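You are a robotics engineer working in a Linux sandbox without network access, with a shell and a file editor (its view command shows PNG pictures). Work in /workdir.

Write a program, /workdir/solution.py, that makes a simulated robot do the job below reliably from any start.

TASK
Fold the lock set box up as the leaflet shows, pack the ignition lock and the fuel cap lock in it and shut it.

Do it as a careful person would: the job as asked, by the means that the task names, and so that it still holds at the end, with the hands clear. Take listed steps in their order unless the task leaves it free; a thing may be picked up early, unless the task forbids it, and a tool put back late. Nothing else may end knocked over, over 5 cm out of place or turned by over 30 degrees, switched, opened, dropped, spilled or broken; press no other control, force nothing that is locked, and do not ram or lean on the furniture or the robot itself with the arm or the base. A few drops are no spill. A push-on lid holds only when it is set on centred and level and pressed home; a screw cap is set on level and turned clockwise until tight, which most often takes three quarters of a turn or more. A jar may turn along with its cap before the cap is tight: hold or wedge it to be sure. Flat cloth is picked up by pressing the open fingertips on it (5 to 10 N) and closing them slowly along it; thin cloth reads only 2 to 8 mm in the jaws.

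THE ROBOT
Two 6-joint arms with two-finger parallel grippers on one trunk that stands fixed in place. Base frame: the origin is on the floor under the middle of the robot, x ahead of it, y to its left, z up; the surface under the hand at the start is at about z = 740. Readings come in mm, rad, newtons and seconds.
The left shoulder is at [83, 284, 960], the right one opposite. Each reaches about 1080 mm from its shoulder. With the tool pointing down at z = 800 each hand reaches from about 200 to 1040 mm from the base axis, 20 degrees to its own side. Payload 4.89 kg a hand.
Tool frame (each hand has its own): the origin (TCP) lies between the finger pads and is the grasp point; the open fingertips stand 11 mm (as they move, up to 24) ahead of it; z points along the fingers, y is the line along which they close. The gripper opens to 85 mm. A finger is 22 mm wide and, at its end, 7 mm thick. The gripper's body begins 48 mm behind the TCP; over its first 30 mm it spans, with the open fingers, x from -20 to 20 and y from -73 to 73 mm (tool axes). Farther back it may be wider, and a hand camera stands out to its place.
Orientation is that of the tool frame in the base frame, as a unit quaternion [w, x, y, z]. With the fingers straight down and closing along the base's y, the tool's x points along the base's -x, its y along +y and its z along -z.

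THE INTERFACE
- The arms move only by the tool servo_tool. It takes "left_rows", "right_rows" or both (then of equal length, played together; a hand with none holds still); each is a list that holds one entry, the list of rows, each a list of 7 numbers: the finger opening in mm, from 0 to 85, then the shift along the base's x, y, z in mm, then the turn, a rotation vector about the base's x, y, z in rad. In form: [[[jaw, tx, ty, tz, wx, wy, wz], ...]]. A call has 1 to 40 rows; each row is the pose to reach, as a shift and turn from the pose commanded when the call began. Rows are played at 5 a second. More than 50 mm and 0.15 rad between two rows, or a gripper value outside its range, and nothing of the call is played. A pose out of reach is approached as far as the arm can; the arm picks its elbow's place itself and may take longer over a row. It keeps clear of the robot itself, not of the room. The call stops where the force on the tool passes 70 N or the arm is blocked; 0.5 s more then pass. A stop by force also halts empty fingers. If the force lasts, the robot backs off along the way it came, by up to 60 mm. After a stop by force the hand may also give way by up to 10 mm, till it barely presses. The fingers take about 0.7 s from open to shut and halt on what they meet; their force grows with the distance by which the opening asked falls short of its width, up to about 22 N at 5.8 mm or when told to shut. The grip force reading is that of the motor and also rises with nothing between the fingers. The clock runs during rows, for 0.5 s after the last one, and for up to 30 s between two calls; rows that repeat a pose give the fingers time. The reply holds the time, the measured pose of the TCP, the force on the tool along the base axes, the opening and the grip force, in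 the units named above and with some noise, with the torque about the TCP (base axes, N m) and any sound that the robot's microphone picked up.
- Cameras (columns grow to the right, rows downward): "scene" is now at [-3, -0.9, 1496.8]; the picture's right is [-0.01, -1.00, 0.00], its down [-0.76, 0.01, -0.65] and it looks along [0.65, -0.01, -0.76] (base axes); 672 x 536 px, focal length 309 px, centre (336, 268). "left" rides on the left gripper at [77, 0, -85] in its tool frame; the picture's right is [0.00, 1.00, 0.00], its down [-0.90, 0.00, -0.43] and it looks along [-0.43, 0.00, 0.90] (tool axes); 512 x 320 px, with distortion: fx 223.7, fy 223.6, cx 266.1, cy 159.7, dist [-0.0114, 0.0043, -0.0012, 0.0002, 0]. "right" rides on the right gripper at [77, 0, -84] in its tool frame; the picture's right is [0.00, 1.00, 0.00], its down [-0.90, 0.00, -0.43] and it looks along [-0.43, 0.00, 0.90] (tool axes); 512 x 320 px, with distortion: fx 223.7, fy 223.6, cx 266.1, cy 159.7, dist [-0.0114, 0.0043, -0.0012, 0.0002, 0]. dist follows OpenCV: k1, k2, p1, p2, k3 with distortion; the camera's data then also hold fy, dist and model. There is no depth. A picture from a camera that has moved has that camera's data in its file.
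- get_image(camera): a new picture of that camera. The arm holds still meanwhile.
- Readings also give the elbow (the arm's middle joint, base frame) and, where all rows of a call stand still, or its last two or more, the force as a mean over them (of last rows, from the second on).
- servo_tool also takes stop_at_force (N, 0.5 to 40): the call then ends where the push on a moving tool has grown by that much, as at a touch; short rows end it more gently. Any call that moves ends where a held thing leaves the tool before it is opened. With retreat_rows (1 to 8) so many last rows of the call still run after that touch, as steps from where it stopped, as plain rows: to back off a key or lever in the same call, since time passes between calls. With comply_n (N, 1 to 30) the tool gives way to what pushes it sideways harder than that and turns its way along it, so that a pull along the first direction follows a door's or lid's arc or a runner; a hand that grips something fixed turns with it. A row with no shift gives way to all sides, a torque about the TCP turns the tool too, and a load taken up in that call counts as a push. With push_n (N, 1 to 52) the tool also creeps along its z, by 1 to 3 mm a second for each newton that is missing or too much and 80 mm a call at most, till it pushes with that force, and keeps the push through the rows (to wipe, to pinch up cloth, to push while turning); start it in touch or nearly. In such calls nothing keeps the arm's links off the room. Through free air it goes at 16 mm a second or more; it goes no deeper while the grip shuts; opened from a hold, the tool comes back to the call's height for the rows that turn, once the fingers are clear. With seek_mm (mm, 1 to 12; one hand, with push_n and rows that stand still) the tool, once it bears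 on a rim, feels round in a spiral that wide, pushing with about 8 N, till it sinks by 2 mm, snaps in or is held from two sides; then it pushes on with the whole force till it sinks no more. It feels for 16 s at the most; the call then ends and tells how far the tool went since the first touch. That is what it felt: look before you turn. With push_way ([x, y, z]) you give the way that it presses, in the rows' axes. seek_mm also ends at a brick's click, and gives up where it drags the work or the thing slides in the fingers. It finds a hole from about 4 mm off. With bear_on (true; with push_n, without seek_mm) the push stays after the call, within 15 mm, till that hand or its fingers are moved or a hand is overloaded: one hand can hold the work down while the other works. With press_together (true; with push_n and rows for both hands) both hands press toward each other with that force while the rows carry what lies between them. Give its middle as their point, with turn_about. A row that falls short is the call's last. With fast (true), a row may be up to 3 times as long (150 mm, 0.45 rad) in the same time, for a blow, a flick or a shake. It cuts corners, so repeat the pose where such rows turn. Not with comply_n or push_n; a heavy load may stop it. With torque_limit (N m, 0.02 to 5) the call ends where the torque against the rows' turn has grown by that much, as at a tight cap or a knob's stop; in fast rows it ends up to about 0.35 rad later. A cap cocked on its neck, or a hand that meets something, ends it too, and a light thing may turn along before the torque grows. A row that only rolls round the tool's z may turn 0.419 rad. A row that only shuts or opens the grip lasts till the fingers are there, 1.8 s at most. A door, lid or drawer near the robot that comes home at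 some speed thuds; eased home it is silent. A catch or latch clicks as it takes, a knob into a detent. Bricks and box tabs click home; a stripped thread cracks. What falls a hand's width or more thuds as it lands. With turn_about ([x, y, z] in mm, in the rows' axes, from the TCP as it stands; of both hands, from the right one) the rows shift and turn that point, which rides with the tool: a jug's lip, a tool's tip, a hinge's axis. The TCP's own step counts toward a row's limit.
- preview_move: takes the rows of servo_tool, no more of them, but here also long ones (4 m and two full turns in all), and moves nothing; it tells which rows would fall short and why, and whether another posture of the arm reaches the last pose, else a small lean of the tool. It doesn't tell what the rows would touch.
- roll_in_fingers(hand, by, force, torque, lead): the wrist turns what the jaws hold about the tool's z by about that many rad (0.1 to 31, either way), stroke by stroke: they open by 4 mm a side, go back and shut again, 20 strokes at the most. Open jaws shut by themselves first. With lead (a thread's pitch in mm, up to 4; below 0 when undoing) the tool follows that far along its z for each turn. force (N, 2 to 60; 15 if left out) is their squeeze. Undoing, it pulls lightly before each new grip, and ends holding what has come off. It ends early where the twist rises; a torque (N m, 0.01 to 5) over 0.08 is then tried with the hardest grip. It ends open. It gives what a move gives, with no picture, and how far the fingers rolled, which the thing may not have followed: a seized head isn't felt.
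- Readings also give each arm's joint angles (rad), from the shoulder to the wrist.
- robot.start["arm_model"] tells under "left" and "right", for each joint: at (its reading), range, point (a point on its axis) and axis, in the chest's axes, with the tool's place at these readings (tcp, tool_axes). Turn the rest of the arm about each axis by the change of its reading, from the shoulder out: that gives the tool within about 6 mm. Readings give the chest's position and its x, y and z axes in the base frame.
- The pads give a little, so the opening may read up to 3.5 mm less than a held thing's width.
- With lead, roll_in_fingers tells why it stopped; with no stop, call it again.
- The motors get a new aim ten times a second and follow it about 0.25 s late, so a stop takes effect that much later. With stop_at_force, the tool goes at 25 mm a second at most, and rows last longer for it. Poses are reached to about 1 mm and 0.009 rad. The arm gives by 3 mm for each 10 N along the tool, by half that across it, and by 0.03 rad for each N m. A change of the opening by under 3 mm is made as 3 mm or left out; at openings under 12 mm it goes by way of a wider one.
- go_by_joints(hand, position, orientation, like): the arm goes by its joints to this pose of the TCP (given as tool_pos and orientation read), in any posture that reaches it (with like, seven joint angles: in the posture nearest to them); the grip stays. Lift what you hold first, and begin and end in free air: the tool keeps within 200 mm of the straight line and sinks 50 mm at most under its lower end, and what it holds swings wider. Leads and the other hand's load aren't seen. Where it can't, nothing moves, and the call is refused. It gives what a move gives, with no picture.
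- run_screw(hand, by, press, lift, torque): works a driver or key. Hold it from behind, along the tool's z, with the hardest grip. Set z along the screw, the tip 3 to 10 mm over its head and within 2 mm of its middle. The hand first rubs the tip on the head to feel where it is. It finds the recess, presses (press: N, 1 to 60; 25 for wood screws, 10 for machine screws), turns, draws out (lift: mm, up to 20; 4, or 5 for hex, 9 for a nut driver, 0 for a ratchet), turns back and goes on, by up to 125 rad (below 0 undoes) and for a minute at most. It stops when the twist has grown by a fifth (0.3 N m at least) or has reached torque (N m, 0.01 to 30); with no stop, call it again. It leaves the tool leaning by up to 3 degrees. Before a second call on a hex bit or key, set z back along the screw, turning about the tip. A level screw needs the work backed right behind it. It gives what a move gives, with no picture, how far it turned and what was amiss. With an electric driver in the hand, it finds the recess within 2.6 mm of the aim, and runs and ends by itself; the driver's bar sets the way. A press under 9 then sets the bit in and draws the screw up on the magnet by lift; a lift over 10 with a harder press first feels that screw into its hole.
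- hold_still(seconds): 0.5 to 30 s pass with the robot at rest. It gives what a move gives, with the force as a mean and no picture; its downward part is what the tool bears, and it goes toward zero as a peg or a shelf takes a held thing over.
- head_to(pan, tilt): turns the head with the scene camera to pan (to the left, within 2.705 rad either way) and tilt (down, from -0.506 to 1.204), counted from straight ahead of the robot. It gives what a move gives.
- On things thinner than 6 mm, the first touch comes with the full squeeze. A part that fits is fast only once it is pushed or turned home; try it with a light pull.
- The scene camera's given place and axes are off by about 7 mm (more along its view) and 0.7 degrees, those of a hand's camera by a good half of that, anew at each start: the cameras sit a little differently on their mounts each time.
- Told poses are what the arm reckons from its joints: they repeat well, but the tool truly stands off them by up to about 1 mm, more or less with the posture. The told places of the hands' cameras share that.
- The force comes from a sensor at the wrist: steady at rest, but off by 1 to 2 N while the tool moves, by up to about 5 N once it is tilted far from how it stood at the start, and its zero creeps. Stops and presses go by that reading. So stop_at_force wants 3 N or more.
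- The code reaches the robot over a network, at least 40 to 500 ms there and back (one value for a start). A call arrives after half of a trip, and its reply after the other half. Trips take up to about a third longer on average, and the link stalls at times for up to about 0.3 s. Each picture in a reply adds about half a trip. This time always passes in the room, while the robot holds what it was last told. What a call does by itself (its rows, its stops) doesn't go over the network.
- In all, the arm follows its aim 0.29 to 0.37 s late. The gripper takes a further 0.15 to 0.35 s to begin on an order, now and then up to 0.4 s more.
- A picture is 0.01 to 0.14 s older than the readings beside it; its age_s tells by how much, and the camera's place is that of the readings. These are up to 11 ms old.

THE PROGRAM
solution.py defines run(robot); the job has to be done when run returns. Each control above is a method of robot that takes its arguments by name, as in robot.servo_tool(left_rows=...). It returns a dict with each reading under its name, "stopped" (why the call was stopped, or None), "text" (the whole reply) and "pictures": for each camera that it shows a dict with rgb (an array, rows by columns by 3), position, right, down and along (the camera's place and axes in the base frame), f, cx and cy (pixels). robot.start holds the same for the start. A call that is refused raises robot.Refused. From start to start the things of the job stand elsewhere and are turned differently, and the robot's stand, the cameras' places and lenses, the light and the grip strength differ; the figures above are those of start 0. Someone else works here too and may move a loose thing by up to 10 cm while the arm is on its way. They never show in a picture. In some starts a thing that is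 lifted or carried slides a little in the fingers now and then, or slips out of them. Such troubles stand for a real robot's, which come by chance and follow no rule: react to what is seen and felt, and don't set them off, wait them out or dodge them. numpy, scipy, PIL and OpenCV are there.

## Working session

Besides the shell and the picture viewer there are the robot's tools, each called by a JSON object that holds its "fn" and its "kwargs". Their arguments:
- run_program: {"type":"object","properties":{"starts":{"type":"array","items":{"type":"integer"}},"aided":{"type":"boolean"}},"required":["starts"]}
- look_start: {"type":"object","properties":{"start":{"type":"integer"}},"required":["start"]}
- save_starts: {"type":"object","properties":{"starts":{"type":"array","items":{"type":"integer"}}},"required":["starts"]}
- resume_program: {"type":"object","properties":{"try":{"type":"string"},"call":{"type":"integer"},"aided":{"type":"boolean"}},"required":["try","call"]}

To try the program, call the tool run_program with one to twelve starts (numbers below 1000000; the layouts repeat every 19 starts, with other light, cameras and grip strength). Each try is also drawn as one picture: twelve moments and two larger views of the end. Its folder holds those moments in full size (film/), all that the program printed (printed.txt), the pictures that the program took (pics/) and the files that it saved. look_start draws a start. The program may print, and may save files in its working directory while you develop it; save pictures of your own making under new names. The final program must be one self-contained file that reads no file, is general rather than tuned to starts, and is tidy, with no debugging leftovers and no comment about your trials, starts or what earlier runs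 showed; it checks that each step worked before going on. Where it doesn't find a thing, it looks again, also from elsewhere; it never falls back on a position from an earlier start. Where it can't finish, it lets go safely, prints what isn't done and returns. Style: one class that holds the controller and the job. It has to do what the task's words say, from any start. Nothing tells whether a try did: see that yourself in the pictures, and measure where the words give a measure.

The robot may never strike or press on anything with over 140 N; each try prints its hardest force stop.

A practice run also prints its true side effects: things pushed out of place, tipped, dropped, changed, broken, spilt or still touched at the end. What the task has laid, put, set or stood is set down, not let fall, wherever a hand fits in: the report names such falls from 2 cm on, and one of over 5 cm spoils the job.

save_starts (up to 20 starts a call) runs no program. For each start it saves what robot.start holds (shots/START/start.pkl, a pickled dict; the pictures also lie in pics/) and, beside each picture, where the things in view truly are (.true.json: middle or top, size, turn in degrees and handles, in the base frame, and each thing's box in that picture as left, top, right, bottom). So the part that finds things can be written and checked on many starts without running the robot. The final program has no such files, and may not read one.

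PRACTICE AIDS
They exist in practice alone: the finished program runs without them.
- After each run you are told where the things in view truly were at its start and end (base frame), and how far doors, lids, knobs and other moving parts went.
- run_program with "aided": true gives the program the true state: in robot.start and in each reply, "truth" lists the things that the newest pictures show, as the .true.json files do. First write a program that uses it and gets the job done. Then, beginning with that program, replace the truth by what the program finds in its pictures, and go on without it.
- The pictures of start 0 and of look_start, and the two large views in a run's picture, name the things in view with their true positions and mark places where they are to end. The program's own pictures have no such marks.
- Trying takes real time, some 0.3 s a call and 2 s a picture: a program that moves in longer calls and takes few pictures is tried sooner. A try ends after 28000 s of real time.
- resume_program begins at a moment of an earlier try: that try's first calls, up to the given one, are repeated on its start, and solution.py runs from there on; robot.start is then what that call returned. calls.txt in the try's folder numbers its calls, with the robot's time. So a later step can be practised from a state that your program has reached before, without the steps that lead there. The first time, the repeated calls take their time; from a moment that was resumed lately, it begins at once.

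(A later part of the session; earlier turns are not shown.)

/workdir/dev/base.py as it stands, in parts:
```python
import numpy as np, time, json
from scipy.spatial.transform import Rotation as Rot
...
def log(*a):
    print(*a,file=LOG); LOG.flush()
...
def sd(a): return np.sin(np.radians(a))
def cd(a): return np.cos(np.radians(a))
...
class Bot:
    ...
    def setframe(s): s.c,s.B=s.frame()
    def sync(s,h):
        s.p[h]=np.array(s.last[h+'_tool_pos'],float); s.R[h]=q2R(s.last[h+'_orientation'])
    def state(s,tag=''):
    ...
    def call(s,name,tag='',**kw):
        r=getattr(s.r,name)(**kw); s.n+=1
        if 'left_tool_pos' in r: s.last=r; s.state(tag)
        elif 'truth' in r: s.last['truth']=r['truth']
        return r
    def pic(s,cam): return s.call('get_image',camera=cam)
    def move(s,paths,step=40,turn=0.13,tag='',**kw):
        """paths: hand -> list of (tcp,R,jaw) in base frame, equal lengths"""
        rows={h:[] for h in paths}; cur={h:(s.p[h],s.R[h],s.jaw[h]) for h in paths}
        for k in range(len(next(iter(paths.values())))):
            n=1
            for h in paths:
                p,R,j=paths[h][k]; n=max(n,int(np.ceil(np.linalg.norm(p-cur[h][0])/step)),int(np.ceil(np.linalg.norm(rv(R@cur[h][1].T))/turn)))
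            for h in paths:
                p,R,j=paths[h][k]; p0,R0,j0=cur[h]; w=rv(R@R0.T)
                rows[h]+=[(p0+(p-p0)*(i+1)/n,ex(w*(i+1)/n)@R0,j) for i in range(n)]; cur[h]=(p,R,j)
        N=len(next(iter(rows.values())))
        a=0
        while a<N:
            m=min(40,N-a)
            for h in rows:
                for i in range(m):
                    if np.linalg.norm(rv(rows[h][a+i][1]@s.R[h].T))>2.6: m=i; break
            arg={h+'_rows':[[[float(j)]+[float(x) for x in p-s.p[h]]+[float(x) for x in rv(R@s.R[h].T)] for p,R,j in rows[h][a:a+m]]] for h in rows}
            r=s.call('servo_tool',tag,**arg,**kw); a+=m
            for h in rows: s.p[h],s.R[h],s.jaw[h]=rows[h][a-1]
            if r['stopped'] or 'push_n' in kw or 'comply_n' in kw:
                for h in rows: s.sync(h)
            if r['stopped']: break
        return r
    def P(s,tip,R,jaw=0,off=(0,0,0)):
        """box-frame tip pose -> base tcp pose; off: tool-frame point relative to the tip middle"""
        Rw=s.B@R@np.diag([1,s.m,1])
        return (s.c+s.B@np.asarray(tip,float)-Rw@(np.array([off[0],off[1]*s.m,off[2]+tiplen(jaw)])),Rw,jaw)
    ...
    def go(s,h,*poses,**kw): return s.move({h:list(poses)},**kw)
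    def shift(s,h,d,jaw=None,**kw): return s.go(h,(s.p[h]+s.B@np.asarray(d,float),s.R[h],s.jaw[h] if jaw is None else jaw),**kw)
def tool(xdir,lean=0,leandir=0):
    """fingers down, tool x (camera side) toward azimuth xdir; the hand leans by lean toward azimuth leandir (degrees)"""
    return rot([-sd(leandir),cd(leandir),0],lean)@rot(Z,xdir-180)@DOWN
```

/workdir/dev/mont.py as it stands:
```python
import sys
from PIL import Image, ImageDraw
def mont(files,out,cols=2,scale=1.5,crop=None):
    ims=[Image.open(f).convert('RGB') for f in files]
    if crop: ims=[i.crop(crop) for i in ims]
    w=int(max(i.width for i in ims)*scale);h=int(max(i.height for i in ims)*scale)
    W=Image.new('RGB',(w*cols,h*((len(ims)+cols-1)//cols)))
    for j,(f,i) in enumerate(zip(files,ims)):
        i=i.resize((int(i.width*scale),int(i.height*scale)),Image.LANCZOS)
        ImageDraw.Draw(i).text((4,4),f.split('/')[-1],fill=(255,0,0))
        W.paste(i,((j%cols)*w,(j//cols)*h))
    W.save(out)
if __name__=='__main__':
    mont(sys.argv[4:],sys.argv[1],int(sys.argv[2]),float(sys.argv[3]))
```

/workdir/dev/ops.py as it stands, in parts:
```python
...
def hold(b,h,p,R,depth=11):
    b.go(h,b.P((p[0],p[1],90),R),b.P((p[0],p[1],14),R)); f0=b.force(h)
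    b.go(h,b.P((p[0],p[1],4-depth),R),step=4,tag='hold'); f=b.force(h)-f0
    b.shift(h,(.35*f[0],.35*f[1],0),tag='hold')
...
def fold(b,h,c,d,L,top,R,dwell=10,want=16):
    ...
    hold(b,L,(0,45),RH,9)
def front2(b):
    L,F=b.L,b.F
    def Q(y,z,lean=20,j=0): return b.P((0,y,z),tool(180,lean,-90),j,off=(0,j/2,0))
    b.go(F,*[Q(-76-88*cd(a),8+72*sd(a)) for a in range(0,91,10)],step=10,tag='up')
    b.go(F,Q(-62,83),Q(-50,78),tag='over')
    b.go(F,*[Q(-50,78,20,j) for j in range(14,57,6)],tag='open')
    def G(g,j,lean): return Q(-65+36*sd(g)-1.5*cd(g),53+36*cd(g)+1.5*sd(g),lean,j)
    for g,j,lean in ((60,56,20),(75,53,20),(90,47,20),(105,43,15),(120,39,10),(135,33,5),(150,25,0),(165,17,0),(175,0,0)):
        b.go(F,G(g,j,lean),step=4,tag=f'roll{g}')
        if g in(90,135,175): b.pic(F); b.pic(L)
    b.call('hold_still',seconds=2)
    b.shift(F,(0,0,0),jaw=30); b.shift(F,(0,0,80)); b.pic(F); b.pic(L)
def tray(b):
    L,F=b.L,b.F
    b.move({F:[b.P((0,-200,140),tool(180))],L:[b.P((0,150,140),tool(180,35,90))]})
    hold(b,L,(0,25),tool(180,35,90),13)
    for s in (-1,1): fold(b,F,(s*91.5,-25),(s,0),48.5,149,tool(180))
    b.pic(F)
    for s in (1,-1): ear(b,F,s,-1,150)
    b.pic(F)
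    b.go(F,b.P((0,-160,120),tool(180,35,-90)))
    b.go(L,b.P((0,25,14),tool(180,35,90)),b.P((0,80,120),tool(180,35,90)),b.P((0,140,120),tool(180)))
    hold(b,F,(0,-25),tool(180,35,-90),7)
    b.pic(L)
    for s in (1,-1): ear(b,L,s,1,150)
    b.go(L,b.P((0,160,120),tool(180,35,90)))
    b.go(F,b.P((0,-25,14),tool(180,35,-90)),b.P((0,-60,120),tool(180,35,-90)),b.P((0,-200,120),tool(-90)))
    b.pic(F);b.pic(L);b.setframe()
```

```bash
cd /workdir && python - <<'E'
s=open('dev/ops.py').read()
i=s.index('def front2'); j=s.index('def tray')
s=s[:i]+'''def front2(b):
    L,F=b.L,b.F; R=tool(-90,20,-90)
    b.go(F,b.P((0,-200,14),R))
    b.go(F,*[b.P((0,-69-88*cd(a),8+72*sd(a)),R) for a in range(0,91,10)],step=10,tag='up')
    b.go(F,b.P((0,-58,80),R),b.P((0,-48,74),R),tag='over')
    b.go(F,b.P((0,-90,84),R),b.P((0,-150,84),R),step=15,tag='rel')
def front3(b):
    L,F=b.L,b.F
    def Q(y,z,lean=20,j=0): return b.P((0,y,z),tool(180,lean,-90),j,off=(0,j/2,0))
    b.go(F,Q(-150,80,20,56))
    b.go(F,Q(-100,78,20,56),Q(-70,78,20,56),tag='in',step=10)
    b.go(F,Q(-50,78,20,56),tag='over',step=10)
    def G(g,j,lean): return Q(-65+36*sd(g)-1.5*cd(g),53+36*cd(g)+1.5*sd(g),lean,j)
    for g,j,lean in ((60,56,20),(75,53,20),(90,47,20),(105,43,15),(120,39,10),(135,33,5),(150,25,0),(165,17,0),(175,0,0)):
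        b.go(F,G(g,j,lean),step=4,tag=f'roll{g}')
        if g in(90,135,175): b.pic(F); b.pic(L)
    b.call('hold_still',seconds=2)
    b.shift(F,(0,0,0),jaw=30); b.shift(F,(0,0,80)); b.pic(F); b.pic(L)
'''+s[j:]
open('dev/ops.py','w').write(s)
E
cat > dev/exp.py <<'E'

def run(robot):
    b=Bot(robot); b.pic(b.F); b.setframe(); b.state()
    b.shift(b.L,(0,0,-7))
    front2(b); front3(b)
E
cat dev/base.py dev/ops.py dev/exp.py > solution.py
cat > lg <<'E'
#!/bin/bash
d=$(ls -d /workdir/runs/* | tail -1); echo $d
if [ "$1" = "L" ]; then cat $d/log.txt | sed 's/ F\[[^]]*\] F\[[^]]*\] w[0-9]* box/ box/'; elif [ "$1" = "B" ]; then cat $d/log.txt; else cat $d/log.txt | sed 's/ L\[[^]]*\] F\[[^]]*\] w[0-9]* F/ F/'; fi
E
chmod +x lg
```

```text
(no output)
```

{"fn": "resume_program", "kwargs": {"try": "014_start0", "call": 76, "aided": true}}

```text
start 0: the program ran to its end; ended at 259 s after 29 calls; force stops 0; side effects: set box is still touched; picture: runs/015_start0/film.png
truly, at the start (base frame, mm): lock set box middle [642.0, 36.0, 741.0], turned -38.0 degrees; ignition lock middle [626.0, -381.0, 757.0], turned 118.0 degrees; lock set box inside top [643.0, 37.0, 743.0], turned -38.0 degrees; fuel cap lock middle [712.0, 395.0, 756.0], turned 177.0 degrees; lock set box inner wall middle [550.0, -80.0, 741.0], turned to 0.0 degrees (shut 90.0, open 0.0); lock set box wall top middle [567.0, -59.0, 741.0], turned to -0.0 degrees (shut 90.0, open 0.0); lock set box front wall middle [584.0, -37.0, 741.0], turned to -0.0 degrees (shut 90.0, open 0.0); lock set box right front ear middle [674.0, -110.0, 741.0], turned to -0.0 degrees (shut 90.0, open 0.0); lock set box left front ear middle [493.0, 33.0, 741.0], turned to -0.0 degrees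 (shut 90.0, open 0.0); lock set box right side middle [733.0, -36.0, 741.0], turned to 0.0 degrees (shut 90.0, open 0.0); lock set box left side middle [551.0, 108.0, 741.0], turned to 0.0 degrees (shut 90.0, open 0.0); lock set box left lid wing middle [674.0, 245.0, 741.0], turned to 0.0 degrees (shut 90.0, open 0.0); lock set box lid flap middle [807.0, 243.0, 741.0], turned to 0.0 degrees (shut 90.0, open 0.0); lock set box back wall middle [700.0, 109.0, 741.0], turned to -0.0 degrees (shut 90.0, open 0.0); lock set box left back ear middle [609.0, 180.0, 741.0], turned to 0.0 degrees (shut 90.0, open 0.0); lock set box lid middle [755.0, 178.0, 741.0], turned to -0.0 degrees (shut 90.0, open 0.0)
truly, at the end (base frame, mm): lock set box middle [614.0, -53.0, 741.0], turned 0.0 degrees; ignition lock middle [626.0, -381.0, 757.0], turned 118.0 degrees; lock set box inside top [614.0, -51.0, 743.0], turned 0.0 degrees; lock set box back wall middle [614.0, 41.0, 741.0], turned to 0.0 degrees (shut 90.0, open 0.0); lock set box right back ear middle [681.0, 16.0, 768.0], turned to 85.0 degrees (shut 90.0, open 0.0); lock set box inner wall middle [614.0, -131.0, 797.0], turned to 72.1 degrees (shut 90.0, open 0.0); lock set box left back ear middle [547.0, 16.0, 768.0], turned to 83.8 degrees (shut 90.0, open 0.0); lock set box wall top middle [614.0, -152.0, 783.0], turned to 27.2 degrees (shut 90.0, open 0.0); lock set box front wall middle [614.0, -136.0, 761.0], turned to 52.3 degrees (shut 90.0, open 0.0); lock set box right side middle [708.0, -52.0, 766.0], turned to 84.5 degrees (shut 90.0, open 0.0); lock set box right front ear middle [679.0, -121.0, 768.0], turned to 85.1 degrees (shut 90.0, open 0.0); lock set box left front ear middle [549.0, -122.0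, 768.0], turned to 83.6 degrees (shut 90.0, open 0.0); lock set box left side middle [520.0, -53.0, 766.0], turned to 85.1 degrees (shut 90.0, open 0.0); lock set box lid middle [613.0, 129.0, 741.0], turned to -0.0 degrees (shut 90.0, open 0.0); lock set box right lid wing middle [718.0, 132.0, 742.0], turned to 0.0 degrees (shut 90.0, open 0.0); lock set box left lid wing middle [508.0, 131.0, 742.0], turned to 0.1 degrees (shut 90.0, open 0.0)
truly, parts that move: lock set box inner wall turns from 90 (shut) to 0 (open) degrees: 0 at the start, -0.1 to 124.5 on the way, 72.1 at the end; lock set box wall top turns from 90 (shut) to 0 (open) degrees: -0 at the start, -0 to 57.3 on the way, 27.2 at the end; lock set box front wall turns from 90 (shut) to 0 (open) degrees: -0 at the start, -0 to 91.6 on the way, 52.3 at the end; lock set box right front ear turns from 90 (shut) to 0 (open) degrees: -0 at the start, -14.4 to 146.2 on the way, 85.1 at the end; lock set box left front ear turns from 90 (shut) to 0 (open) degrees: -0 at the start, -17.9 to 144 on the way, 83.6 at the end; lock set box right side turns from 90 (shut) to 0 (open) degrees: 0 at the start, -0.1 to 141.4 on the way, 84.5 at the end; lock set box left side turns from 90 (shut) to 0 (open) degrees: 0 at the start, -0.1 to 142.5 on the way, 85.1 at the end; lock set box left lid wing turns from 90 (shut) to 0 (open) degrees: 0 at the start, 0 to 0.2 on the way, 0.1 at the end
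```

```bash
cd /workdir && ./lg
```

```text
/workdir/runs/015_start0
1  F[  -0.4 -210.8   14.3] F[-0.2  1.2 -0.2] w0 box(0,0,0,t0) I=24 Lb=84 Lf=83 Ls=82 Rb=85 Rf=85 Rs=81 T=1
2  F[  -0.6 -210.8   14.6] F[-0.1  1.5 -0.2] w0 box(0,0,0,t0) I=24 Lb=84 Lf=83 Ls=82 Rb=85 Rf=85 Rs=81 T=1
3  F[   0.3 -200.    14.2] F[-0.5  0.5  0.2] w0 box(0,0,0,t0) I=24 Lb=84 Lf=83 Ls=82 Rb=85 Rf=85 Rs=81 T=1
4 up F[  0.3 -69.6  80.5] F[ 0.5 -0.7  0.3] w0 box(0,0,0,t0) F=78 I=39 Lb=84 Lf=87 Ls=81 Rb=85 Rf=87 Rs=81 T=9
5 over F[ -0.  -48.7  74.5] F[-1.6 -1.8  1.3] w0 box(0,0,0,t0) F=91 I=43 Lb=84 Lf=91 Ls=81 Rb=85 Rf=91 Rs=81 T=11
6 rel F[   0.2 -150.3   83.4] F[-0.2  1.7 -0.2] w0 box(0,0,0,t0) F=44 I=25 Lb=84 Lf=84 Ls=81 Rb=85 Rf=85 Rs=81 T=3
7  F[   1.  -176.1   70.2] F[-0.4  1.3  0.4] w57 box(0,0,0,t0) F=44 I=25 Lb=84 Lf=84 Ls=81 Rb=85 Rf=85 Rs=81 T=3
8 in F[  0.7 -96.5  68.5] F[-1.1 -0.3  1.4] w57 box(0,0,0,t0) F=77 I=38 Lb=84 Lf=87 Ls=81 Rb=85 Rf=87 Rs=81 T=8
9 over F[  0.5 -76.2  68.3] F[ 0.4 -1.1  0.5] w57 box(0,0,0,t0) F=91 I=36 Lb=84 Lf=91 Ls=81 Rb=85 Rf=91 Rs=81 T=8
10 roll60 F[  0.9 -61.6  63.7] F[ 1.6 -1.7  1.7] w58 box(0,0,0,t0) F=91 I=44 Lb=84 Lf=97 Ls=81 Rb=85 Rf=97 Rs=81 T=12
11 roll75 F[  0.5 -55.3  56.5] F[-1.5 -0.3  3.7] w56 box(0,0,0,t0) F=92 I=54 Lb=84 Lf=98 Ls=81 Rb=85 Rf=98 Rs=81 T=15
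12 roll90 F[  0.6 -50.9  48. ] F[-1.2 -0.1  4.8] w49 box(0,0,0,t0) F=92 I=72 Lb=84 Lf=98 Ls=80 Rb=85 Rf=98 Rs=80 T=16
15 roll105 F[  0.8 -50.3  42.5] F[-1.7  1.1  7.2] w46 box(0,0,0,t0) F=91 I=87 Lb=84 Lf=96 Ls=81 Rb=85 Rf=96 Rs=81 T=15
16 roll120 F[  1.2 -51.9  36. ] F[-0.8  1.   3.6] w40 box(0,0,0,t0) F=91 I=106 Lb=84 Lf=91 Ls=83 Rb=85 Rf=91 Rs=83 T=14 STOP stopped in row 2 (right hand): the held thing left the tool; the commanded pose is now the measured one
17 roll135 F[  0.7 -53.6  30.6] F[1.3 2.4 2.7] w34 box(0,0,0,t0) F=89 I=112 Lb=84 Lf=90 Ls=84 Rb=85 Rf=90 Rs=84 T=16 STOP stopped in row 2 (right hand): the held thing left the tool; the commanded pose is now the measured one
20 roll150 F[  0.7 -57.3  27.7] F[-0.6  3.3 12.2] w28 box(0,-1,0,t0) F=90 I=118 Lb=84 Lf=90 Ls=85 Rb=85 Rf=90 Rs=85 T=21
21 roll165 F[  0.8 -60.9  24.1] F[-0.8  5.9 13.1] w24 box(-0,-2,0,t0) F=90 I=120 Lb=84 Lf=90 Ls=86 Rb=85 Rf=90 Rs=86 T=29
22 roll175 F[  0.7 -62.3  20.6] F[ 1.2 -3.5 11.2] w18 box(-0,-1,0,t0) F=90 I=124 Lb=84 Lf=90 Ls=87 Rb=85 Rf=90 Rs=87 T=37
25  F[ -0.2 -62.3  17.2] F[ 1.5 -2.4  4.6] w9 box(-1,4,0,t0) F=91 I=122 Lb=84 Lf=90 Ls=88 Rb=85 Rf=90 Rs=88 T=57
26  F[ -0.2 -60.4  17.4] F[0.2 0.9 2. ] w30 box(-1,2,0,t0) F=89 I=112 Lb=84 Lf=90 Ls=88 Rb=85 Rf=90 Rs=88 T=44
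27  F[ -0.4 -61.5  96.6] F[ 0.3  0.3 -0.3] w30 box(-0,-4,0,t0) F=52 I=72 Lb=84 Lf=84 Ls=85 Rb=85 Rf=85 Rs=84 T=27
```

```bash
cd /workdir && tail -12 runs/015_start0/calls.txt | cut -c1-200; ls runs/015_start0/pics; python dev/mont.py v/a.png 2 1.5 $(ls runs/015_start0/pics/*.png | tail -6)
```

```text
94 246.3 s get_image
95 246.7 s get_image
96 248.9 s servo_tool
97 250.4 s servo_tool
98 251.5 s servo_tool
99 251.9 s get_image
100 252.5 s get_image
101 255.4 s hold_still
102 257.0 s servo_tool
103 258.4 s servo_tool
104 258.7 s get_image
105 259.2 s get_image
101_right.json
101_right.png
116_right.json
116_right.png
117_left.json
117_left.png
121_right.json
121_right.png
122_left.json
122_left.png
127_right.json
127_right.png
128_left.json
128_left.png
132_right.json
132_right.png
133_left.json
133_left.png
```

View /workdir/v/a.png

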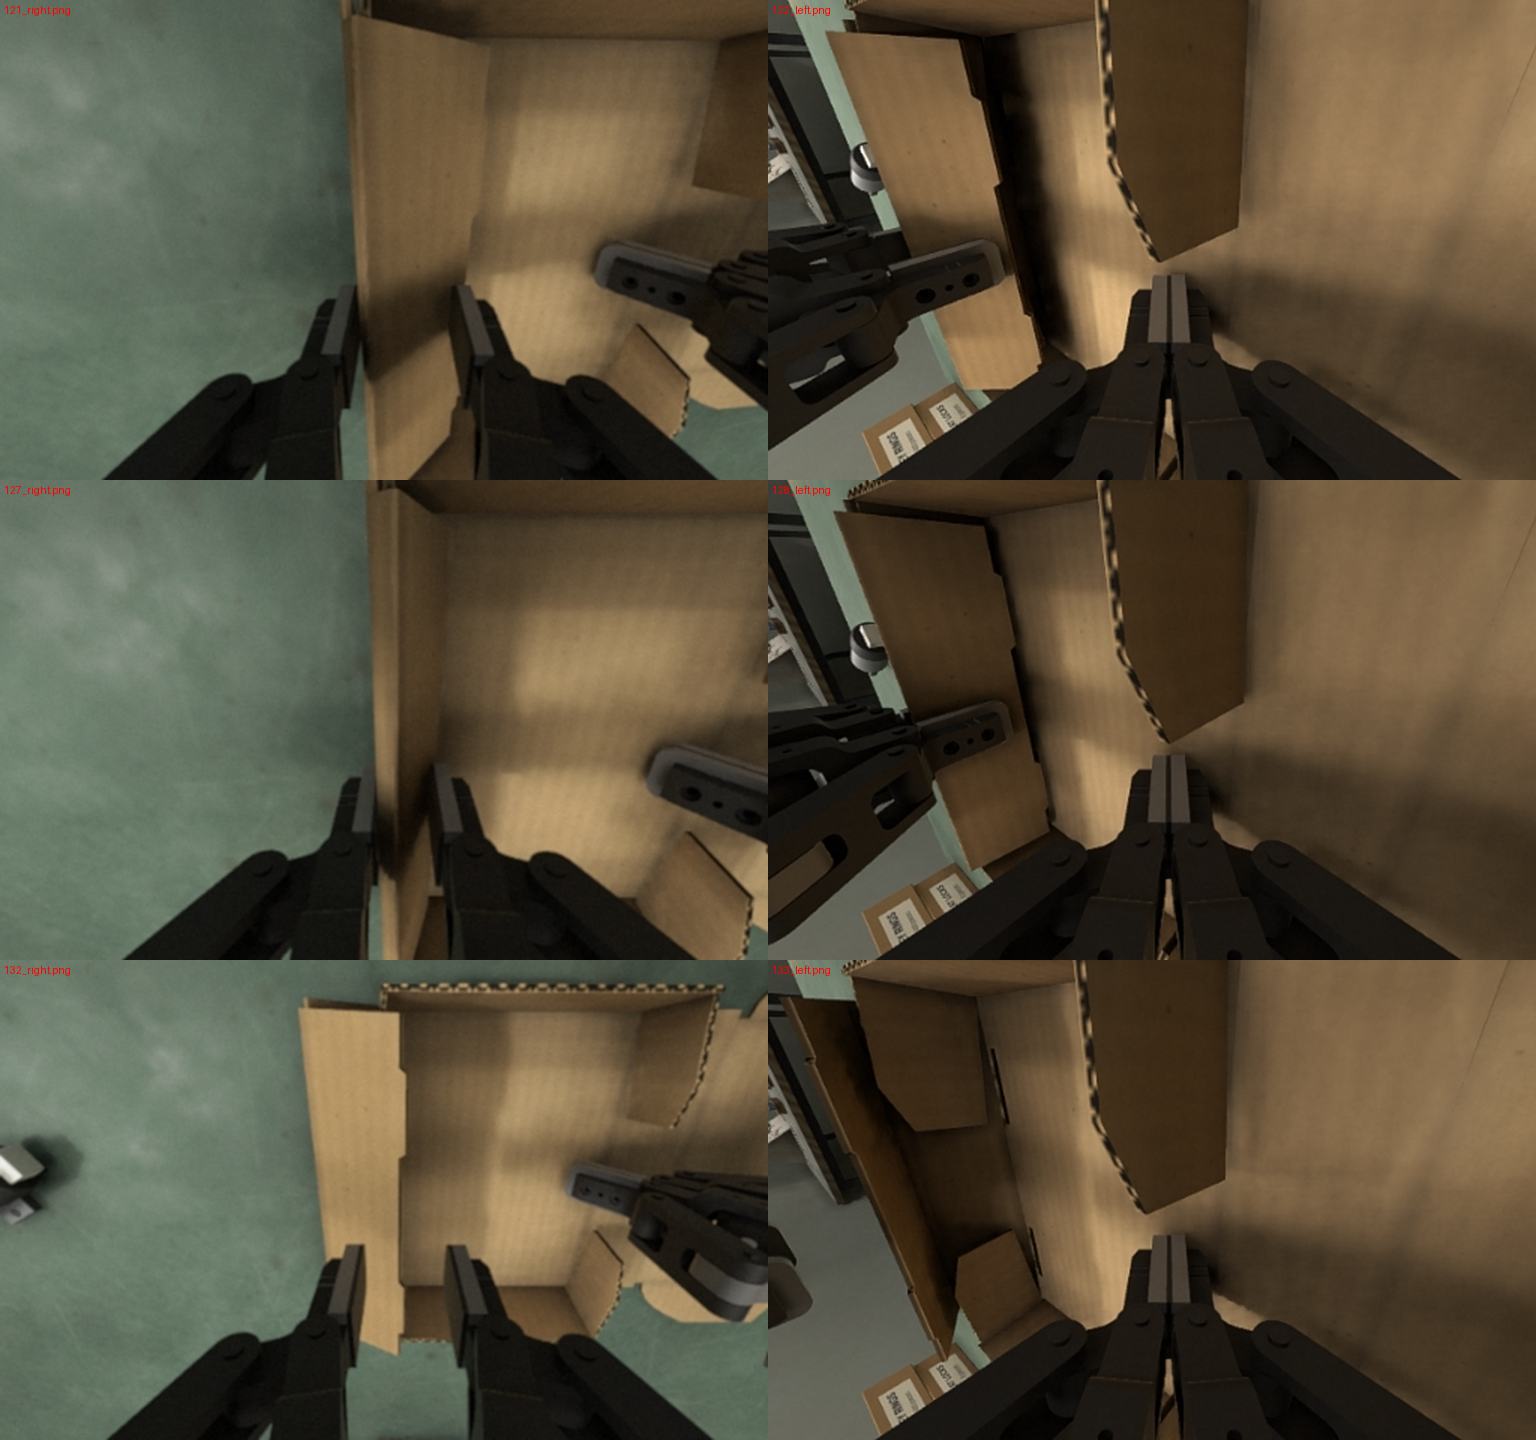

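```bash
cd /workdir && python - <<'E'
s=open('dev/base.py').read()
s=s.replace("""            r=s.call('servo_tool',tag,**arg,**kw); a+=m
""","""            r=s.call('servo_tool',tag,**arg,**kw)
            if r['stopped'] and 'left the tool' in r['stopped']:
                a+=max(0,int(re.search(r'row (\\d+)',r['stopped']).group(1))-1)
                for h in rows: s.sync(h)
                continue
            a+=m
""").replace("import numpy as np, time, json","import numpy as np, time, json, re")
open('dev/base.py','w').write(s)
E
cat > dev/exp.py <<'E'

def run(robot):
    b=Bot(robot); b.pic(b.F); b.setframe(); b.state(); b.jaw[b.F]=0
    for i in range(5): b.shift(b.F,(0,0,-2.5),tag='down')
    b.call('hold_still',seconds=3)
    b.pic(b.L)
    b.shift(b.F,(0,0,0),jaw=30); b.shift(b.F,(0,0,80)); b.pic(b.F); b.pic(b.L)
E
cat dev/base.py dev/ops.py dev/exp.py > solution.py
```

```text
(no output)
```

{"fn": "resume_program", "kwargs": {"try": "015_start0", "call": 101, "aided": true}}

```text
start 0: the program ran to its end; ended at 271 s after 12 calls; force stops 0; side effects: set box is still touched; picture: runs/016_start0/film.png
truly, at the start (base frame, mm): lock set box middle [642.0, 36.0, 741.0], turned -38.0 degrees; ignition lock middle [626.0, -381.0, 757.0], turned 118.0 degrees; lock set box inside top [643.0, 37.0, 743.0], turned -38.0 degrees; fuel cap lock middle [712.0, 395.0, 756.0], turned 177.0 degrees; lock set box inner wall middle [550.0, -80.0, 741.0], turned to 0.0 degrees (shut 90.0, open 0.0); lock set box wall top middle [567.0, -59.0, 741.0], turned to -0.0 degrees (shut 90.0, open 0.0); lock set box front wall middle [584.0, -37.0, 741.0], turned to -0.0 degrees (shut 90.0, open 0.0); lock set box right front ear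 middle [674.0, -110.0, 741.0], turned to -0.0 degrees (shut 90.0, open 0.0); lock set box left front ear middle [493.0, 33.0, 741.0], turned to -0.0 degrees (shut 90.0, open 0.0); lock set box right side middle [733.0, -36.0, 741.0], turned to 0.0 degrees (shut 90.0, open 0.0); lock set box left side middle [551.0, 108.0, 741.0], turned to 0.0 degrees (shut 90.0, open 0.0); lock set box left lid wing middle [674.0, 245.0, 741.0], turned to 0.0 degrees (shut 90.0, open 0.0); lock set box lid flap middle [807.0, 243.0, 741.0], turned to 0.0 degrees (shut 90.0, open 0.0); lock set box back wall middle [700.0, 109.0, 741.0], turned to -0.0 degrees (shut 90.0, open 0.0); lock set box left back ear middle [609.0, 180.0, 741.0], turned to 0.0 degrees (shut 90.0, open 0.0); lock set box lid middle [755.0, 178.0, 741.0], turned to -0.0 degrees (shut 90.0, open 0.0)
truly, at the end (base frame, mm): lock set box middle [614.0, -52.0, 741.0], turned 0.0 degrees; ignition lock middle [626.0, -381.0, 757.0], turned 118.0 degrees; lock set box inside top [614.0, -50.0, 743.0], turned 0.0 degrees; lock set box back wall middle [614.0, 41.0, 741.0], turned to 0.0 degrees (shut 90.0, open 0.0); lock set box inner wall middle [614.0, -129.0, 795.0], turned to 72.2 degrees (shut 90.0, open 0.0); lock set box right back ear middle [681.0, 16.0, 768.0], turned to 85.0 degrees (shut 90.0, open 0.0); lock set box left back ear middle [547.0, 17.0, 768.0], turned to 83.9 degrees (shut 90.0, open 0.0); lock set box wall top middle [614.0, -151.0, 783.0], turned to 34.2 degrees (shut 90.0, open 0.0); lock set box front wall middle [614.0, -136.0, 761.0], turned to 52.4 degrees (shut 90.0, open 0.0); lock set box right front ear middle [679.0, -120.0, 768.0], turned to 85.1 degrees (shut 90.0,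 open 0.0); lock set box left front ear middle [549.0, -121.0, 768.0], turned to 83.7 degrees (shut 90.0, open 0.0); lock set box right side middle [708.0, -52.0, 766.0], turned to 84.5 degrees (shut 90.0, open 0.0); lock set box left side middle [520.0, -52.0, 766.0], turned to 85.1 degrees (shut 90.0, open 0.0); lock set box lid middle [614.0, 129.0, 742.0], turned to 0.0 degrees (shut 90.0, open 0.0); lock set box right lid wing middle [719.0, 132.0, 742.0], turned to 0.0 degrees (shut 90.0, open 0.0); lock set box left lid wing middle [509.0, 132.0, 742.0], turned to 0.1 degrees (shut 90.0, open 0.0)
truly, parts that move: lock set box inner wall turns from 90 (shut) to 0 (open) degrees: 0 at the start, 0 to 124.5 on the way, 72.2 at the end; lock set box wall top turns from 90 (shut) to 0 (open) degrees: -0 at the start, -0 to 61.1 on the way, 34.2 at the end; lock set box front wall turns from 90 (shut) to 0 (open) degrees: -0 at the start, -0 to 91.6 on the way, 52.4 at the end; lock set box right front ear turns from 90 (shut) to 0 (open) degrees: -0 at the start, -0 to 98.5 on the way, 85.1 at the end; lock set box left front ear turns from 90 (shut) to 0 (open) degrees: -0 at the start, -0 to 98.5 on the way, 83.7 at the end; lock set box right side turns from 90 (shut) to 0 (open) degrees: 0 at the start, 0 to 88 on the way, 84.5 at the end; lock set box left side turns from 90 (shut) to 0 (open) degrees: 0 at the start, 0 to 88 on the way, 85.1 at the end; lock set box left lid wing turns from 90 (shut) to 0 (open) degrees: 0 at the start, 0 to 0.1 on the way, 0.1 at the end
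```

```bash
cd /workdir && ./lg
```

```text
/workdir/runs/016_start0
1  F[  0.3 -66.2  17.2] F[ 1.5 -2.4  4.6] w9 box(0,0,0,t0) F=91 I=121 Lb=84 Lf=90 Ls=88 Rb=85 Rf=90 Rs=88 T=58
2 down F[  0.6 -65.4  16.9] F[-1.  -3.2  7. ] w9 box(0,1,0,t0) F=91 I=121 Lb=84 Lf=90 Ls=88 Rb=85 Rf=90 Rs=88 T=59
3 down F[  0.6 -65.3  16.8] F[-2.2 -1.8 12.9] w9 box(0,1,0,t0) F=90 I=120 Lb=84 Lf=90 Ls=88 Rb=85 Rf=90 Rs=88 T=59
4 down F[  0.6 -65.3  16.8] F[-3.4 -2.6 18.6] w9 box(0,1,0,t0) F=90 I=120 Lb=84 Lf=90 Ls=88 Rb=85 Rf=90 Rs=88 T=60
5 down F[  0.6 -65.2  16.7] F[-5.3 -3.3 23.3] w9 box(0,1,0,t0) F=90 I=119 Lb=84 Lf=90 Ls=88 Rb=85 Rf=90 Rs=88 T=60
6 down F[  1.  -65.3  16. ] F[-6.  -3.2 28.7] w9 box(0,1,0,t0) F=90 I=119 Lb=84 Lf=90 Ls=88 Rb=85 Rf=90 Rs=88 T=60
7  F[  1.2 -65.2  15.9] F[-5.7 -3.3 28.6] w9 box(0,1,0,t0) F=90 I=118 Lb=84 Lf=90 Ls=88 Rb=85 Rf=90 Rs=88 T=61
9  F[  2.1 -64.9  17. ] F[0.3 1.3 1.6] w30 box(1,-2,0,t0) F=88 I=106 Lb=84 Lf=90 Ls=88 Rb=85 Rf=90 Rs=88 T=50
10  F[  0.7 -65.2  84.9] F[ 0.3  0.3 -0.1] w30 box(1,-8,-0,t0) F=52 I=72 Lb=84 Lf=84 Ls=85 Rb=85 Rf=85 Rs=84 T=34
```

```bash
cd /workdir && python - <<'E'
s=open('dev/ops.py').read()
i=s.index('def front3'); j=s.index('def tray')
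s=s[:i]+'''def front3(b):
    L,F=b.L,b.F; RH=tool(180,38,90)
    def Q(y,z,lean=20,j=0): return b.P((40,y,z),tool(180,lean,-90),j,off=(0,j/2,0))
    b.go(F,Q(-150,80,20,56))
    def G(g,j,lean): return Q(-65+36*sd(g)-1.5*cd(g),53+36*cd(g)+1.5*sd(g),lean,j)
    b.go(F,Q(-100,78,20,56),Q(-50,78,20,56),tag='in',step=10)
    b.go(F,*[G(*x) for x in ((60,56,20),(75,53,20),(90,47,20),(105,43,15),(120,39,10),(135,33,5))],step=4,tag='roll')
    b.go(F,*[G(*x) for x in ((150,25,0),(165,17,0))],step=4,tag='roll')
    b.go(L,b.P((0,45,14),RH),b.P((0,60,100),RH))
    b.go(F,b.P((40,-65.5,18),tool(180),0),tag='pinch')
    b.call('hold_still',seconds=1)
    R=tool(180,35,180)
    b.go(L,b.P((-55,60,100),R),b.P((-55,-65.5,75),R,off=(11,0,0)),b.P((-55,-65.5,58),R,off=(11,0,0)))
    for z in (52,48,44,40,36,32):
        b.go(L,b.P((-55,-65.5,z),R,off=(11,0,0)),step=2,tag='press')
    b.pic(F)
    b.go(L,b.P((-55,-65.5,75),R,off=(11,0,0)),b.P((-55,100,100),R))
    b.shift(F,(0,0,0),jaw=30); b.shift(F,(0,0,80)); b.pic(F); b.pic(L)
'''+s[j:]
open('dev/ops.py','w').write(s)
E
cat > dev/exp.py <<'E'

def run(robot):
    b=Bot(robot); b.pic(b.F); b.setframe(); b.state()
    b.shift(b.L,(0,0,-7))
    front3(b)
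E
cat dev/base.py dev/ops.py dev/exp.py > solution.py
```

```text
(no output)
```

{"fn": "resume_program", "kwargs": {"try": "015_start0", "call": 82, "aided": true}}

```text
start 0: the program ran to its end; ended at 266 s after 22 calls; force stops 0; side effects: none; picture: runs/017_start0/film.png
truly, at the start (base frame, mm): lock set box middle [642.0, 36.0, 741.0], turned -38.0 degrees; ignition lock middle [626.0, -381.0, 757.0], turned 118.0 degrees; lock set box inside top [643.0, 37.0, 743.0], turned -38.0 degrees; fuel cap lock middle [712.0, 395.0, 756.0], turned 177.0 degrees; lock set box inner wall middle [550.0, -80.0, 741.0], turned to 0.0 degrees (shut 90.0, open 0.0); lock set box wall top middle [567.0, -59.0, 741.0], turned to -0.0 degrees (shut 90.0, open 0.0); lock set box front wall middle [584.0, -37.0, 741.0], turned to -0.0 degrees (shut 90.0, open 0.0); lock set box right front ear middle [674.0, -110.0, 741.0], turned to -0.0 degrees (shut 90.0, open 0.0); lock set box left front ear middle [493.0, 33.0, 741.0], turned to -0.0 degrees (shut 90.0, open 0.0); lock set box right side middle [733.0, -36.0, 741.0], turned to 0.0 degrees (shut 90.0, open 0.0); lock set box left side middle [551.0, 108.0, 741.0], turned to 0.0 degrees (shut 90.0, open 0.0); lock set box left lid wing middle [674.0, 245.0, 741.0], turned to 0.0 degrees (shut 90.0, open 0.0); lock set box lid flap middle [807.0, 243.0, 741.0], turned to 0.0 degrees (shut 90.0, open 0.0); lock set box back wall middle [700.0, 109.0, 741.0], turned to -0.0 degrees (shut 90.0, open 0.0); lock set box left back ear middle [609.0, 180.0, 741.0], turned to 0.0 degrees (shut 90.0, open 0.0); lock set box lid middle [755.0, 178.0, 741.0], turned to -0.0 degrees (shut 90.0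, open 0.0)
truly, at the end (base frame, mm): lock set box middle [613.0, -47.0, 742.0], turned 0.0 degrees; ignition lock middle [626.0, -381.0, 757.0], turned 118.0 degrees; lock set box inside top [613.0, -46.0, 743.0], turned 0.0 degrees; fuel cap lock middle [712.0, 395.0, 756.0], turned 177.0 degrees; lock set box wall top middle [613.0, -113.0, 789.0], turned to 92.7 degrees (shut 90.0, open 0.0); lock set box left back ear middle [548.0, 21.0, 766.0], turned to 84.1 degrees (shut 90.0, open 0.0); lock set box front wall middle [613.0, -117.0, 766.0], turned to 89.4 degrees (shut 90.0, open 0.0); lock set box inner wall middle [613.0, -110.0, 766.0], turned to 86.4 degrees (shut 90.0, open 0.0); lock set box back wall middle [613.0, 46.0, 742.0], turned to -0.0 degrees (shut 90.0, open 0.0); lock set box right side middle [705.0, -47.0, 766.0], turned to 89.8 degrees (shut 90.0, open 0.0); lock set box left side middle [522.0, -48.0, 766.0], turned to 89.8 degrees (shut 90.0, open 0.0); lock set box left lid wing middle [508.0, 136.0, 742.0], turned to 0.1 degrees (shut 90.0, open 0.0); lock set box lid middle [613.0, 134.0, 742.0], turned to 0.0 degrees (shut 90.0, open 0.0); lock set box right back ear middle [678.0, 21.0, 766.0], turned to 85.2 degrees (shut 90.0, open 0.0); lock set box lid flap middle [612.0, 217.0, 742.0], turned to 0.0 degrees (shut 90.0, open 0.0); lock set box right lid wing middle [718.0, 137.0, 742.0], turned to 0.0 degrees (shut 90.0, open 0.0)
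truly, parts that move: lock set box inner wall turns from 90 (shut) to 0 (open) degrees: 0 at the start, 0 to 122.8 on the way, 86.4 at the end; lock set box wall top turns from 90 (shut) to 0 (open) degrees: -0 at the start, -0 to 94.6 on the way, 92.7 at the end; lock set box front wall turns from 90 (shut) to 0 (open) degrees: -0 at the start, -0 to 90.7 on the way, 89.4 at the end; lock set box right front ear turns from 90 (shut) to 0 (open) degrees: -0 at the start, -0 to 91.4 on the way, 89.6 at the end; lock set box left front ear turns from 90 (shut) to 0 (open) degrees: -0 at the start, -0 to 91.3 on the way, 89.6 at the end; lock set box right side turns from 90 (shut) to 0 (open) degrees: 0 at the start, 0 to 89.8 on the way, 89.8 at the end; lock set box left side turns from 90 (shut) to 0 (open) degrees: 0 at the start, 0 to 89.8 on the way, 89.8 at the end; lock set box left lid wing turns from 90 (shut) to 0 (open) degrees: 0 at the start, 0 to 0.1 on the way, 0.1 at the end
```

```bash
cd /workdir && ./lg B | sed 's/Lb=.*Ls/Ls/; s/Rb=.*Rs/Rs/'
```

```text
/workdir/runs/017_start0
1  L[ 0.5 44.1  4.3] F[-2.6 -0.1 36.2] w0 F[   0.2 -150.2   83.2] F[-0.2  1.7 -0.2] w0 box(0,0,0,t0) F=44 I=25 Ls=81 Rs=81 T=3
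2  L[ 0.5 44.1  4.3] F[-7.4  0.2 52.4] w0 F[  -0.1 -150.2   83.5] F[-0.3  1.4 -0.1] w0 box(0,0,0,t0) F=44 I=25 Ls=81 Rs=81 T=3
3  L[ 0.7 44.1  4.3] F[-6.8  0.4 52.5] w0 F[  40.  -176.3   70.6] F[-0.3  1.  -0.2] w57 box(0,0,0,t0) F=44 I=25 Ls=81 Rs=81 T=3
4 in L[ 0.8 44.1  4.2] F[-6.5  0.1 52.3] w0 F[ 40.6 -76.3  69.1] F[-0.4 -0.8  0.4] w56 box(0,0,0,t0) F=91 I=35 Ls=81 Rs=81 T=8
5 roll L[ 1.1 44.1  4.2] F[-5.2  0.1 51.8] w0 F[ 41.2 -53.8  34.8] F[-1.2 -1.1 15.1] w36 box(0,0,0,t0) F=91 I=111 Ls=83 Rs=83 T=17
6 roll L[ 1.1 44.1  4.2] F[-4.5 -0.7 50.9] w0 F[ 41.3 -59.9  32.1] F[-4.8  2.9 27.2] w22 box(0,0,0,t0) F=89 I=114 Ls=85 Rs=85 T=29
7  L[-2.8 60.3 83.9] F[-0.3 -1.  -0.4] w0 F[ 42.4 -61.4  25.6] F[-0.9 -1.  14.3] w19 box(0,0,0,t0) F=90 I=115 Ls=86 Rs=86 T=42
8 pinch L[-2.4 60.3 83.7] F[-0.3 -1.1  0. ] w0 F[ 41.5 -65.3  19. ] F[ 1.4 -0.3  3.1] w11 box(0,0,0,t1) B=-1 F=91 I=123 Ls=87 Rs=87 T=53
9  L[-2.4 60.3 83.7] F[-0.4 -1.1 -0.3] w0 F[ 41.3 -65.7  18.1] F[ 0.5 -0.3  2.7] w9 box(-1,-0,0,t0) B=-1 F=91 I=121 Ls=88 Rs=88 T=58
10  L[-47.5 -63.9  59.2] F[-2.4  7.7 22.6] w0 F[ 42.1 -66.5  18.2] F[ 2.8 -3.3  0.6] w9 box(-0,-0,0,t2) B=-1 F=90 I=120 Ls=88 Rs=88 T=60
11 press L[-47.4 -64.5  59. ] F[-4.5  8.2 35.3] w0 F[ 42.1 -66.7  18.2] F[ 4.1 -3.8 -0.1] w10 box(-0,-1,1,t2) B=-1 F=90 I=119 Ls=88 Rs=88 T=60
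12 press L[-47.5 -65.   58.6] F[-5.1  9.  41.4] w0 F[ 42.2 -66.7  18.1] F[ 4.4 -4.4 -0.1] w10 box(-1,-1,1,t2) B=-1 F=90 I=119 Ls=88 Rs=88 T=61
13 press L[-47.4 -65.4  58.4] F[-5.7 10.3 49.6] w0 F[ 42.2 -66.9  18.1] F[ 4.7 -4.6  0.1] w10 box(-1,-1,1,t2) B=-1 F=90 I=118 Ls=88 Rs=88 T=62
14 press L[-47.4 -64.7  56.3] F[-6.2 11.8 55.2] w0 F[ 42.2 -66.8  18.1] F[ 5.5 -4.4 -0.1] w10 box(-1,-1,1,t2) B=-1 F=90 I=98 Ls=89 Rs=89 T=83 | heard: click, click
15 press L[-47.3 -64.   54.1] F[-7.6 14.7 57.9] w0 F[ 42.1 -67.1  17.9] F[ 5.5 -5.6  0. ] w10 box(-1,-1,1,t2) B=-1 F=90 I=91 Ls=89 Rs=89 T=90
16 press L[-47.3 -64.1  53.6] F[-8.6 16.1 65.2] w0 F[ 42.2 -67.2  17.8] F[ 6.5 -6.2 -0.2] w10 box(-1,-2,1,t2) B=-1 F=90 I=86 Ls=90 Rs=90 T=94
18  L[-56.9 100.8  83.8] F[-0.7 -1.7  1.6] w0 F[ 41.2 -65.3  18.1] F[-0.3  0.1  2.1] w10 box(-1,1,0,t0) F=90 I=86 Ls=90 Rs=90 T=94
19  L[-56.8 100.5  83.8] F[-0.5 -1.9  1.8] w0 F[ 41.2 -65.1  18.9] F[0.3 0.7 0.4] w30 box(-1,1,0,t0) F=89 I=86 Ls=90 Rs=90 T=93
20  L[-56.8 100.5  83.9] F[-0.6 -1.6  1.9] w0 F[ 40.6 -65.1  98.5] F[ 0.2  0.3 -0.5] w30 box(-1,1,0,t0) F=89 I=86 Ls=90 Rs=90 T=93
```

```bash
cd /workdir && cat >> dev/ops.py <<'E'
def lidflaps(b,wtop,ftop,dw=10):
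    L,F=b.L,b.F; RH=tool(180,35,-90)
    b.move({F:[b.P((0,-20,140),RH)],L:[b.P((0,260,140),tool(180))]})
    hold(b,F,(0,157),RH,11)
    for s in (-1,1): fold(b,L,(s*87,205),(s,0),40,wtop,tool(180),dwell=dw,want=14)
    b.go(L,b.P((60,300,120),tool(180)),b.P((0,300,120),tool(90)))
    b.go(F,b.P((0,157,14),RH),b.P((0,175,14),RH)); 
    b.go(F,b.P((0,178,-8),RH),step=4)
    fold(b,L,(0,245),(0,1),39,ftop,tool(90),dwell=dw,want=18)
    b.go(F,b.P((0,178,14),RH),b.P((0,160,100),RH),b.P((0,-65,120),tool(180)))
    b.pic(L);b.pic(F);b.setframe()
E
cat > dev/exp.py <<'E'

def run(robot):
    b=Bot(robot); b.pic(b.F); b.pic(b.L); b.setframe(); b.state(); b.jaw[b.F]=0
    lidflaps(b,150,172)
    b.pic('scene')
E
cat dev/base.py dev/ops.py dev/exp.py > solution.py; tail -2 runs/017_start0/calls.txt
```

```text
103 265.3 s get_image
104 265.7 s get_image
```

{"fn": "resume_program", "kwargs": {"try": "017_start0", "call": 104, "aided": true}}

```text
start 0: the program ran to its end; ended at 381 s after 37 calls; force stops 0; side effects: none; picture: runs/018_start0/film.png
truly, at the start (base frame, mm): lock set box middle [642.0, 36.0, 741.0], turned -38.0 degrees; ignition lock middle [626.0, -381.0, 757.0], turned 118.0 degrees; lock set box inside top [643.0, 37.0, 743.0], turned -38.0 degrees; fuel cap lock middle [712.0, 395.0, 756.0], turned 177.0 degrees; lock set box inner wall middle [550.0, -80.0, 741.0], turned to 0.0 degrees (shut 90.0, open 0.0); lock set box wall top middle [567.0, -59.0, 741.0], turned to -0.0 degrees (shut 90.0, open 0.0); lock set box front wall middle [584.0, -37.0, 741.0], turned to -0.0 degrees (shut 90.0, open 0.0); lock set box right front ear middle [674.0, -110.0, 741.0], turned to -0.0 degrees (shut 90.0, open 0.0);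 lock set box left front ear middle [493.0, 33.0, 741.0], turned to -0.0 degrees (shut 90.0, open 0.0); lock set box right side middle [733.0, -36.0, 741.0], turned to 0.0 degrees (shut 90.0, open 0.0); lock set box left side middle [551.0, 108.0, 741.0], turned to 0.0 degrees (shut 90.0, open 0.0); lock set box left lid wing middle [674.0, 245.0, 741.0], turned to 0.0 degrees (shut 90.0, open 0.0); lock set box lid flap middle [807.0, 243.0, 741.0], turned to 0.0 degrees (shut 90.0, open 0.0); lock set box back wall middle [700.0, 109.0, 741.0], turned to -0.0 degrees (shut 90.0, open 0.0); lock set box left back ear middle [609.0, 180.0, 741.0], turned to 0.0 degrees (shut 90.0, open 0.0); lock set box lid middle [755.0, 178.0, 741.0], turned to -0.0 degrees (shut 90.0, open 0.0)
truly, at the end (base frame, mm): lock set box middle [614.0, -48.0, 742.0], turned 0.0 degrees; ignition lock middle [626.0, -381.0, 757.0], turned 118.0 degrees; lock set box inside top [614.0, -46.0, 743.0], turned 0.0 degrees; fuel cap lock middle [712.0, 395.0, 756.0], turned 177.0 degrees; lock set box wall top middle [614.0, -114.0, 789.0], turned to 92.5 degrees (shut 90.0, open 0.0); lock set box lid flap middle [612.0, 194.0, 761.0], turned to 99.2 degrees (shut 90.0, open 0.0); lock set box front wall middle [614.0, -117.0, 766.0], turned to 89.4 degrees (shut 90.0, open 0.0); lock set box inner wall middle [614.0, -110.0, 766.0], turned to 86.7 degrees (shut 90.0, open 0.0); lock set box lid middle [612.0, 134.0, 741.0], turned to 0.0 degrees (shut 90.0, open 0.0); lock set box left side middle [522.0, -48.0, 766.0], turned to 89.6 degrees (shut 90.0, open 0.0); lock set box right side middle [705.0, -47.0, 766.0], turned to 89.6 degrees (shut 90.0, open 0.0); lock set box right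 lid wing middle [701.0, 137.0, 759.0], turned to 86.5 degrees (shut 90.0, open 0.0); lock set box left lid wing middle [524.0, 136.0, 759.0], turned to 86.5 degrees (shut 90.0, open 0.0); lock set box left back ear middle [548.0, 20.0, 766.0], turned to 84.0 degrees (shut 90.0, open 0.0); lock set box right back ear middle [678.0, 21.0, 766.0], turned to 85.1 degrees (shut 90.0, open 0.0); lock set box back wall middle [613.0, 46.0, 742.0], turned to -0.1 degrees (shut 90.0, open 0.0)
truly, parts that move: lock set box inner wall turns from 90 (shut) to 0 (open) degrees: 0 at the start, 0 to 122.8 on the way, 86.7 at the end; lock set box wall top turns from 90 (shut) to 0 (open) degrees: -0 at the start, -0 to 94.6 on the way, 92.5 at the end; lock set box front wall turns from 90 (shut) to 0 (open) degrees: -0 at the start, -0 to 90.6 on the way, 89.4 at the end; lock set box right front ear turns from 90 (shut) to 0 (open) degrees: -0 at the start, -0 to 91 on the way, 89.6 at the end; lock set box left front ear turns from 90 (shut) to 0 (open) degrees: -0 at the start, -0 to 91 on the way, 89.6 at the end; lock set box right side turns from 90 (shut) to 0 (open) degrees: 0 at the start, 0 to 89.8 on the way, 89.6 at the end; lock set box left side turns from 90 (shut) to 0 (open) degrees: 0 at the start, 0 to 89.8 on the way, 89.6 at the end; lock set box left lid wing turns from 90 (shut) to 0 (open) degrees: 0 at the start, 0 to 145.4 on the way, 86.5 at the end
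```

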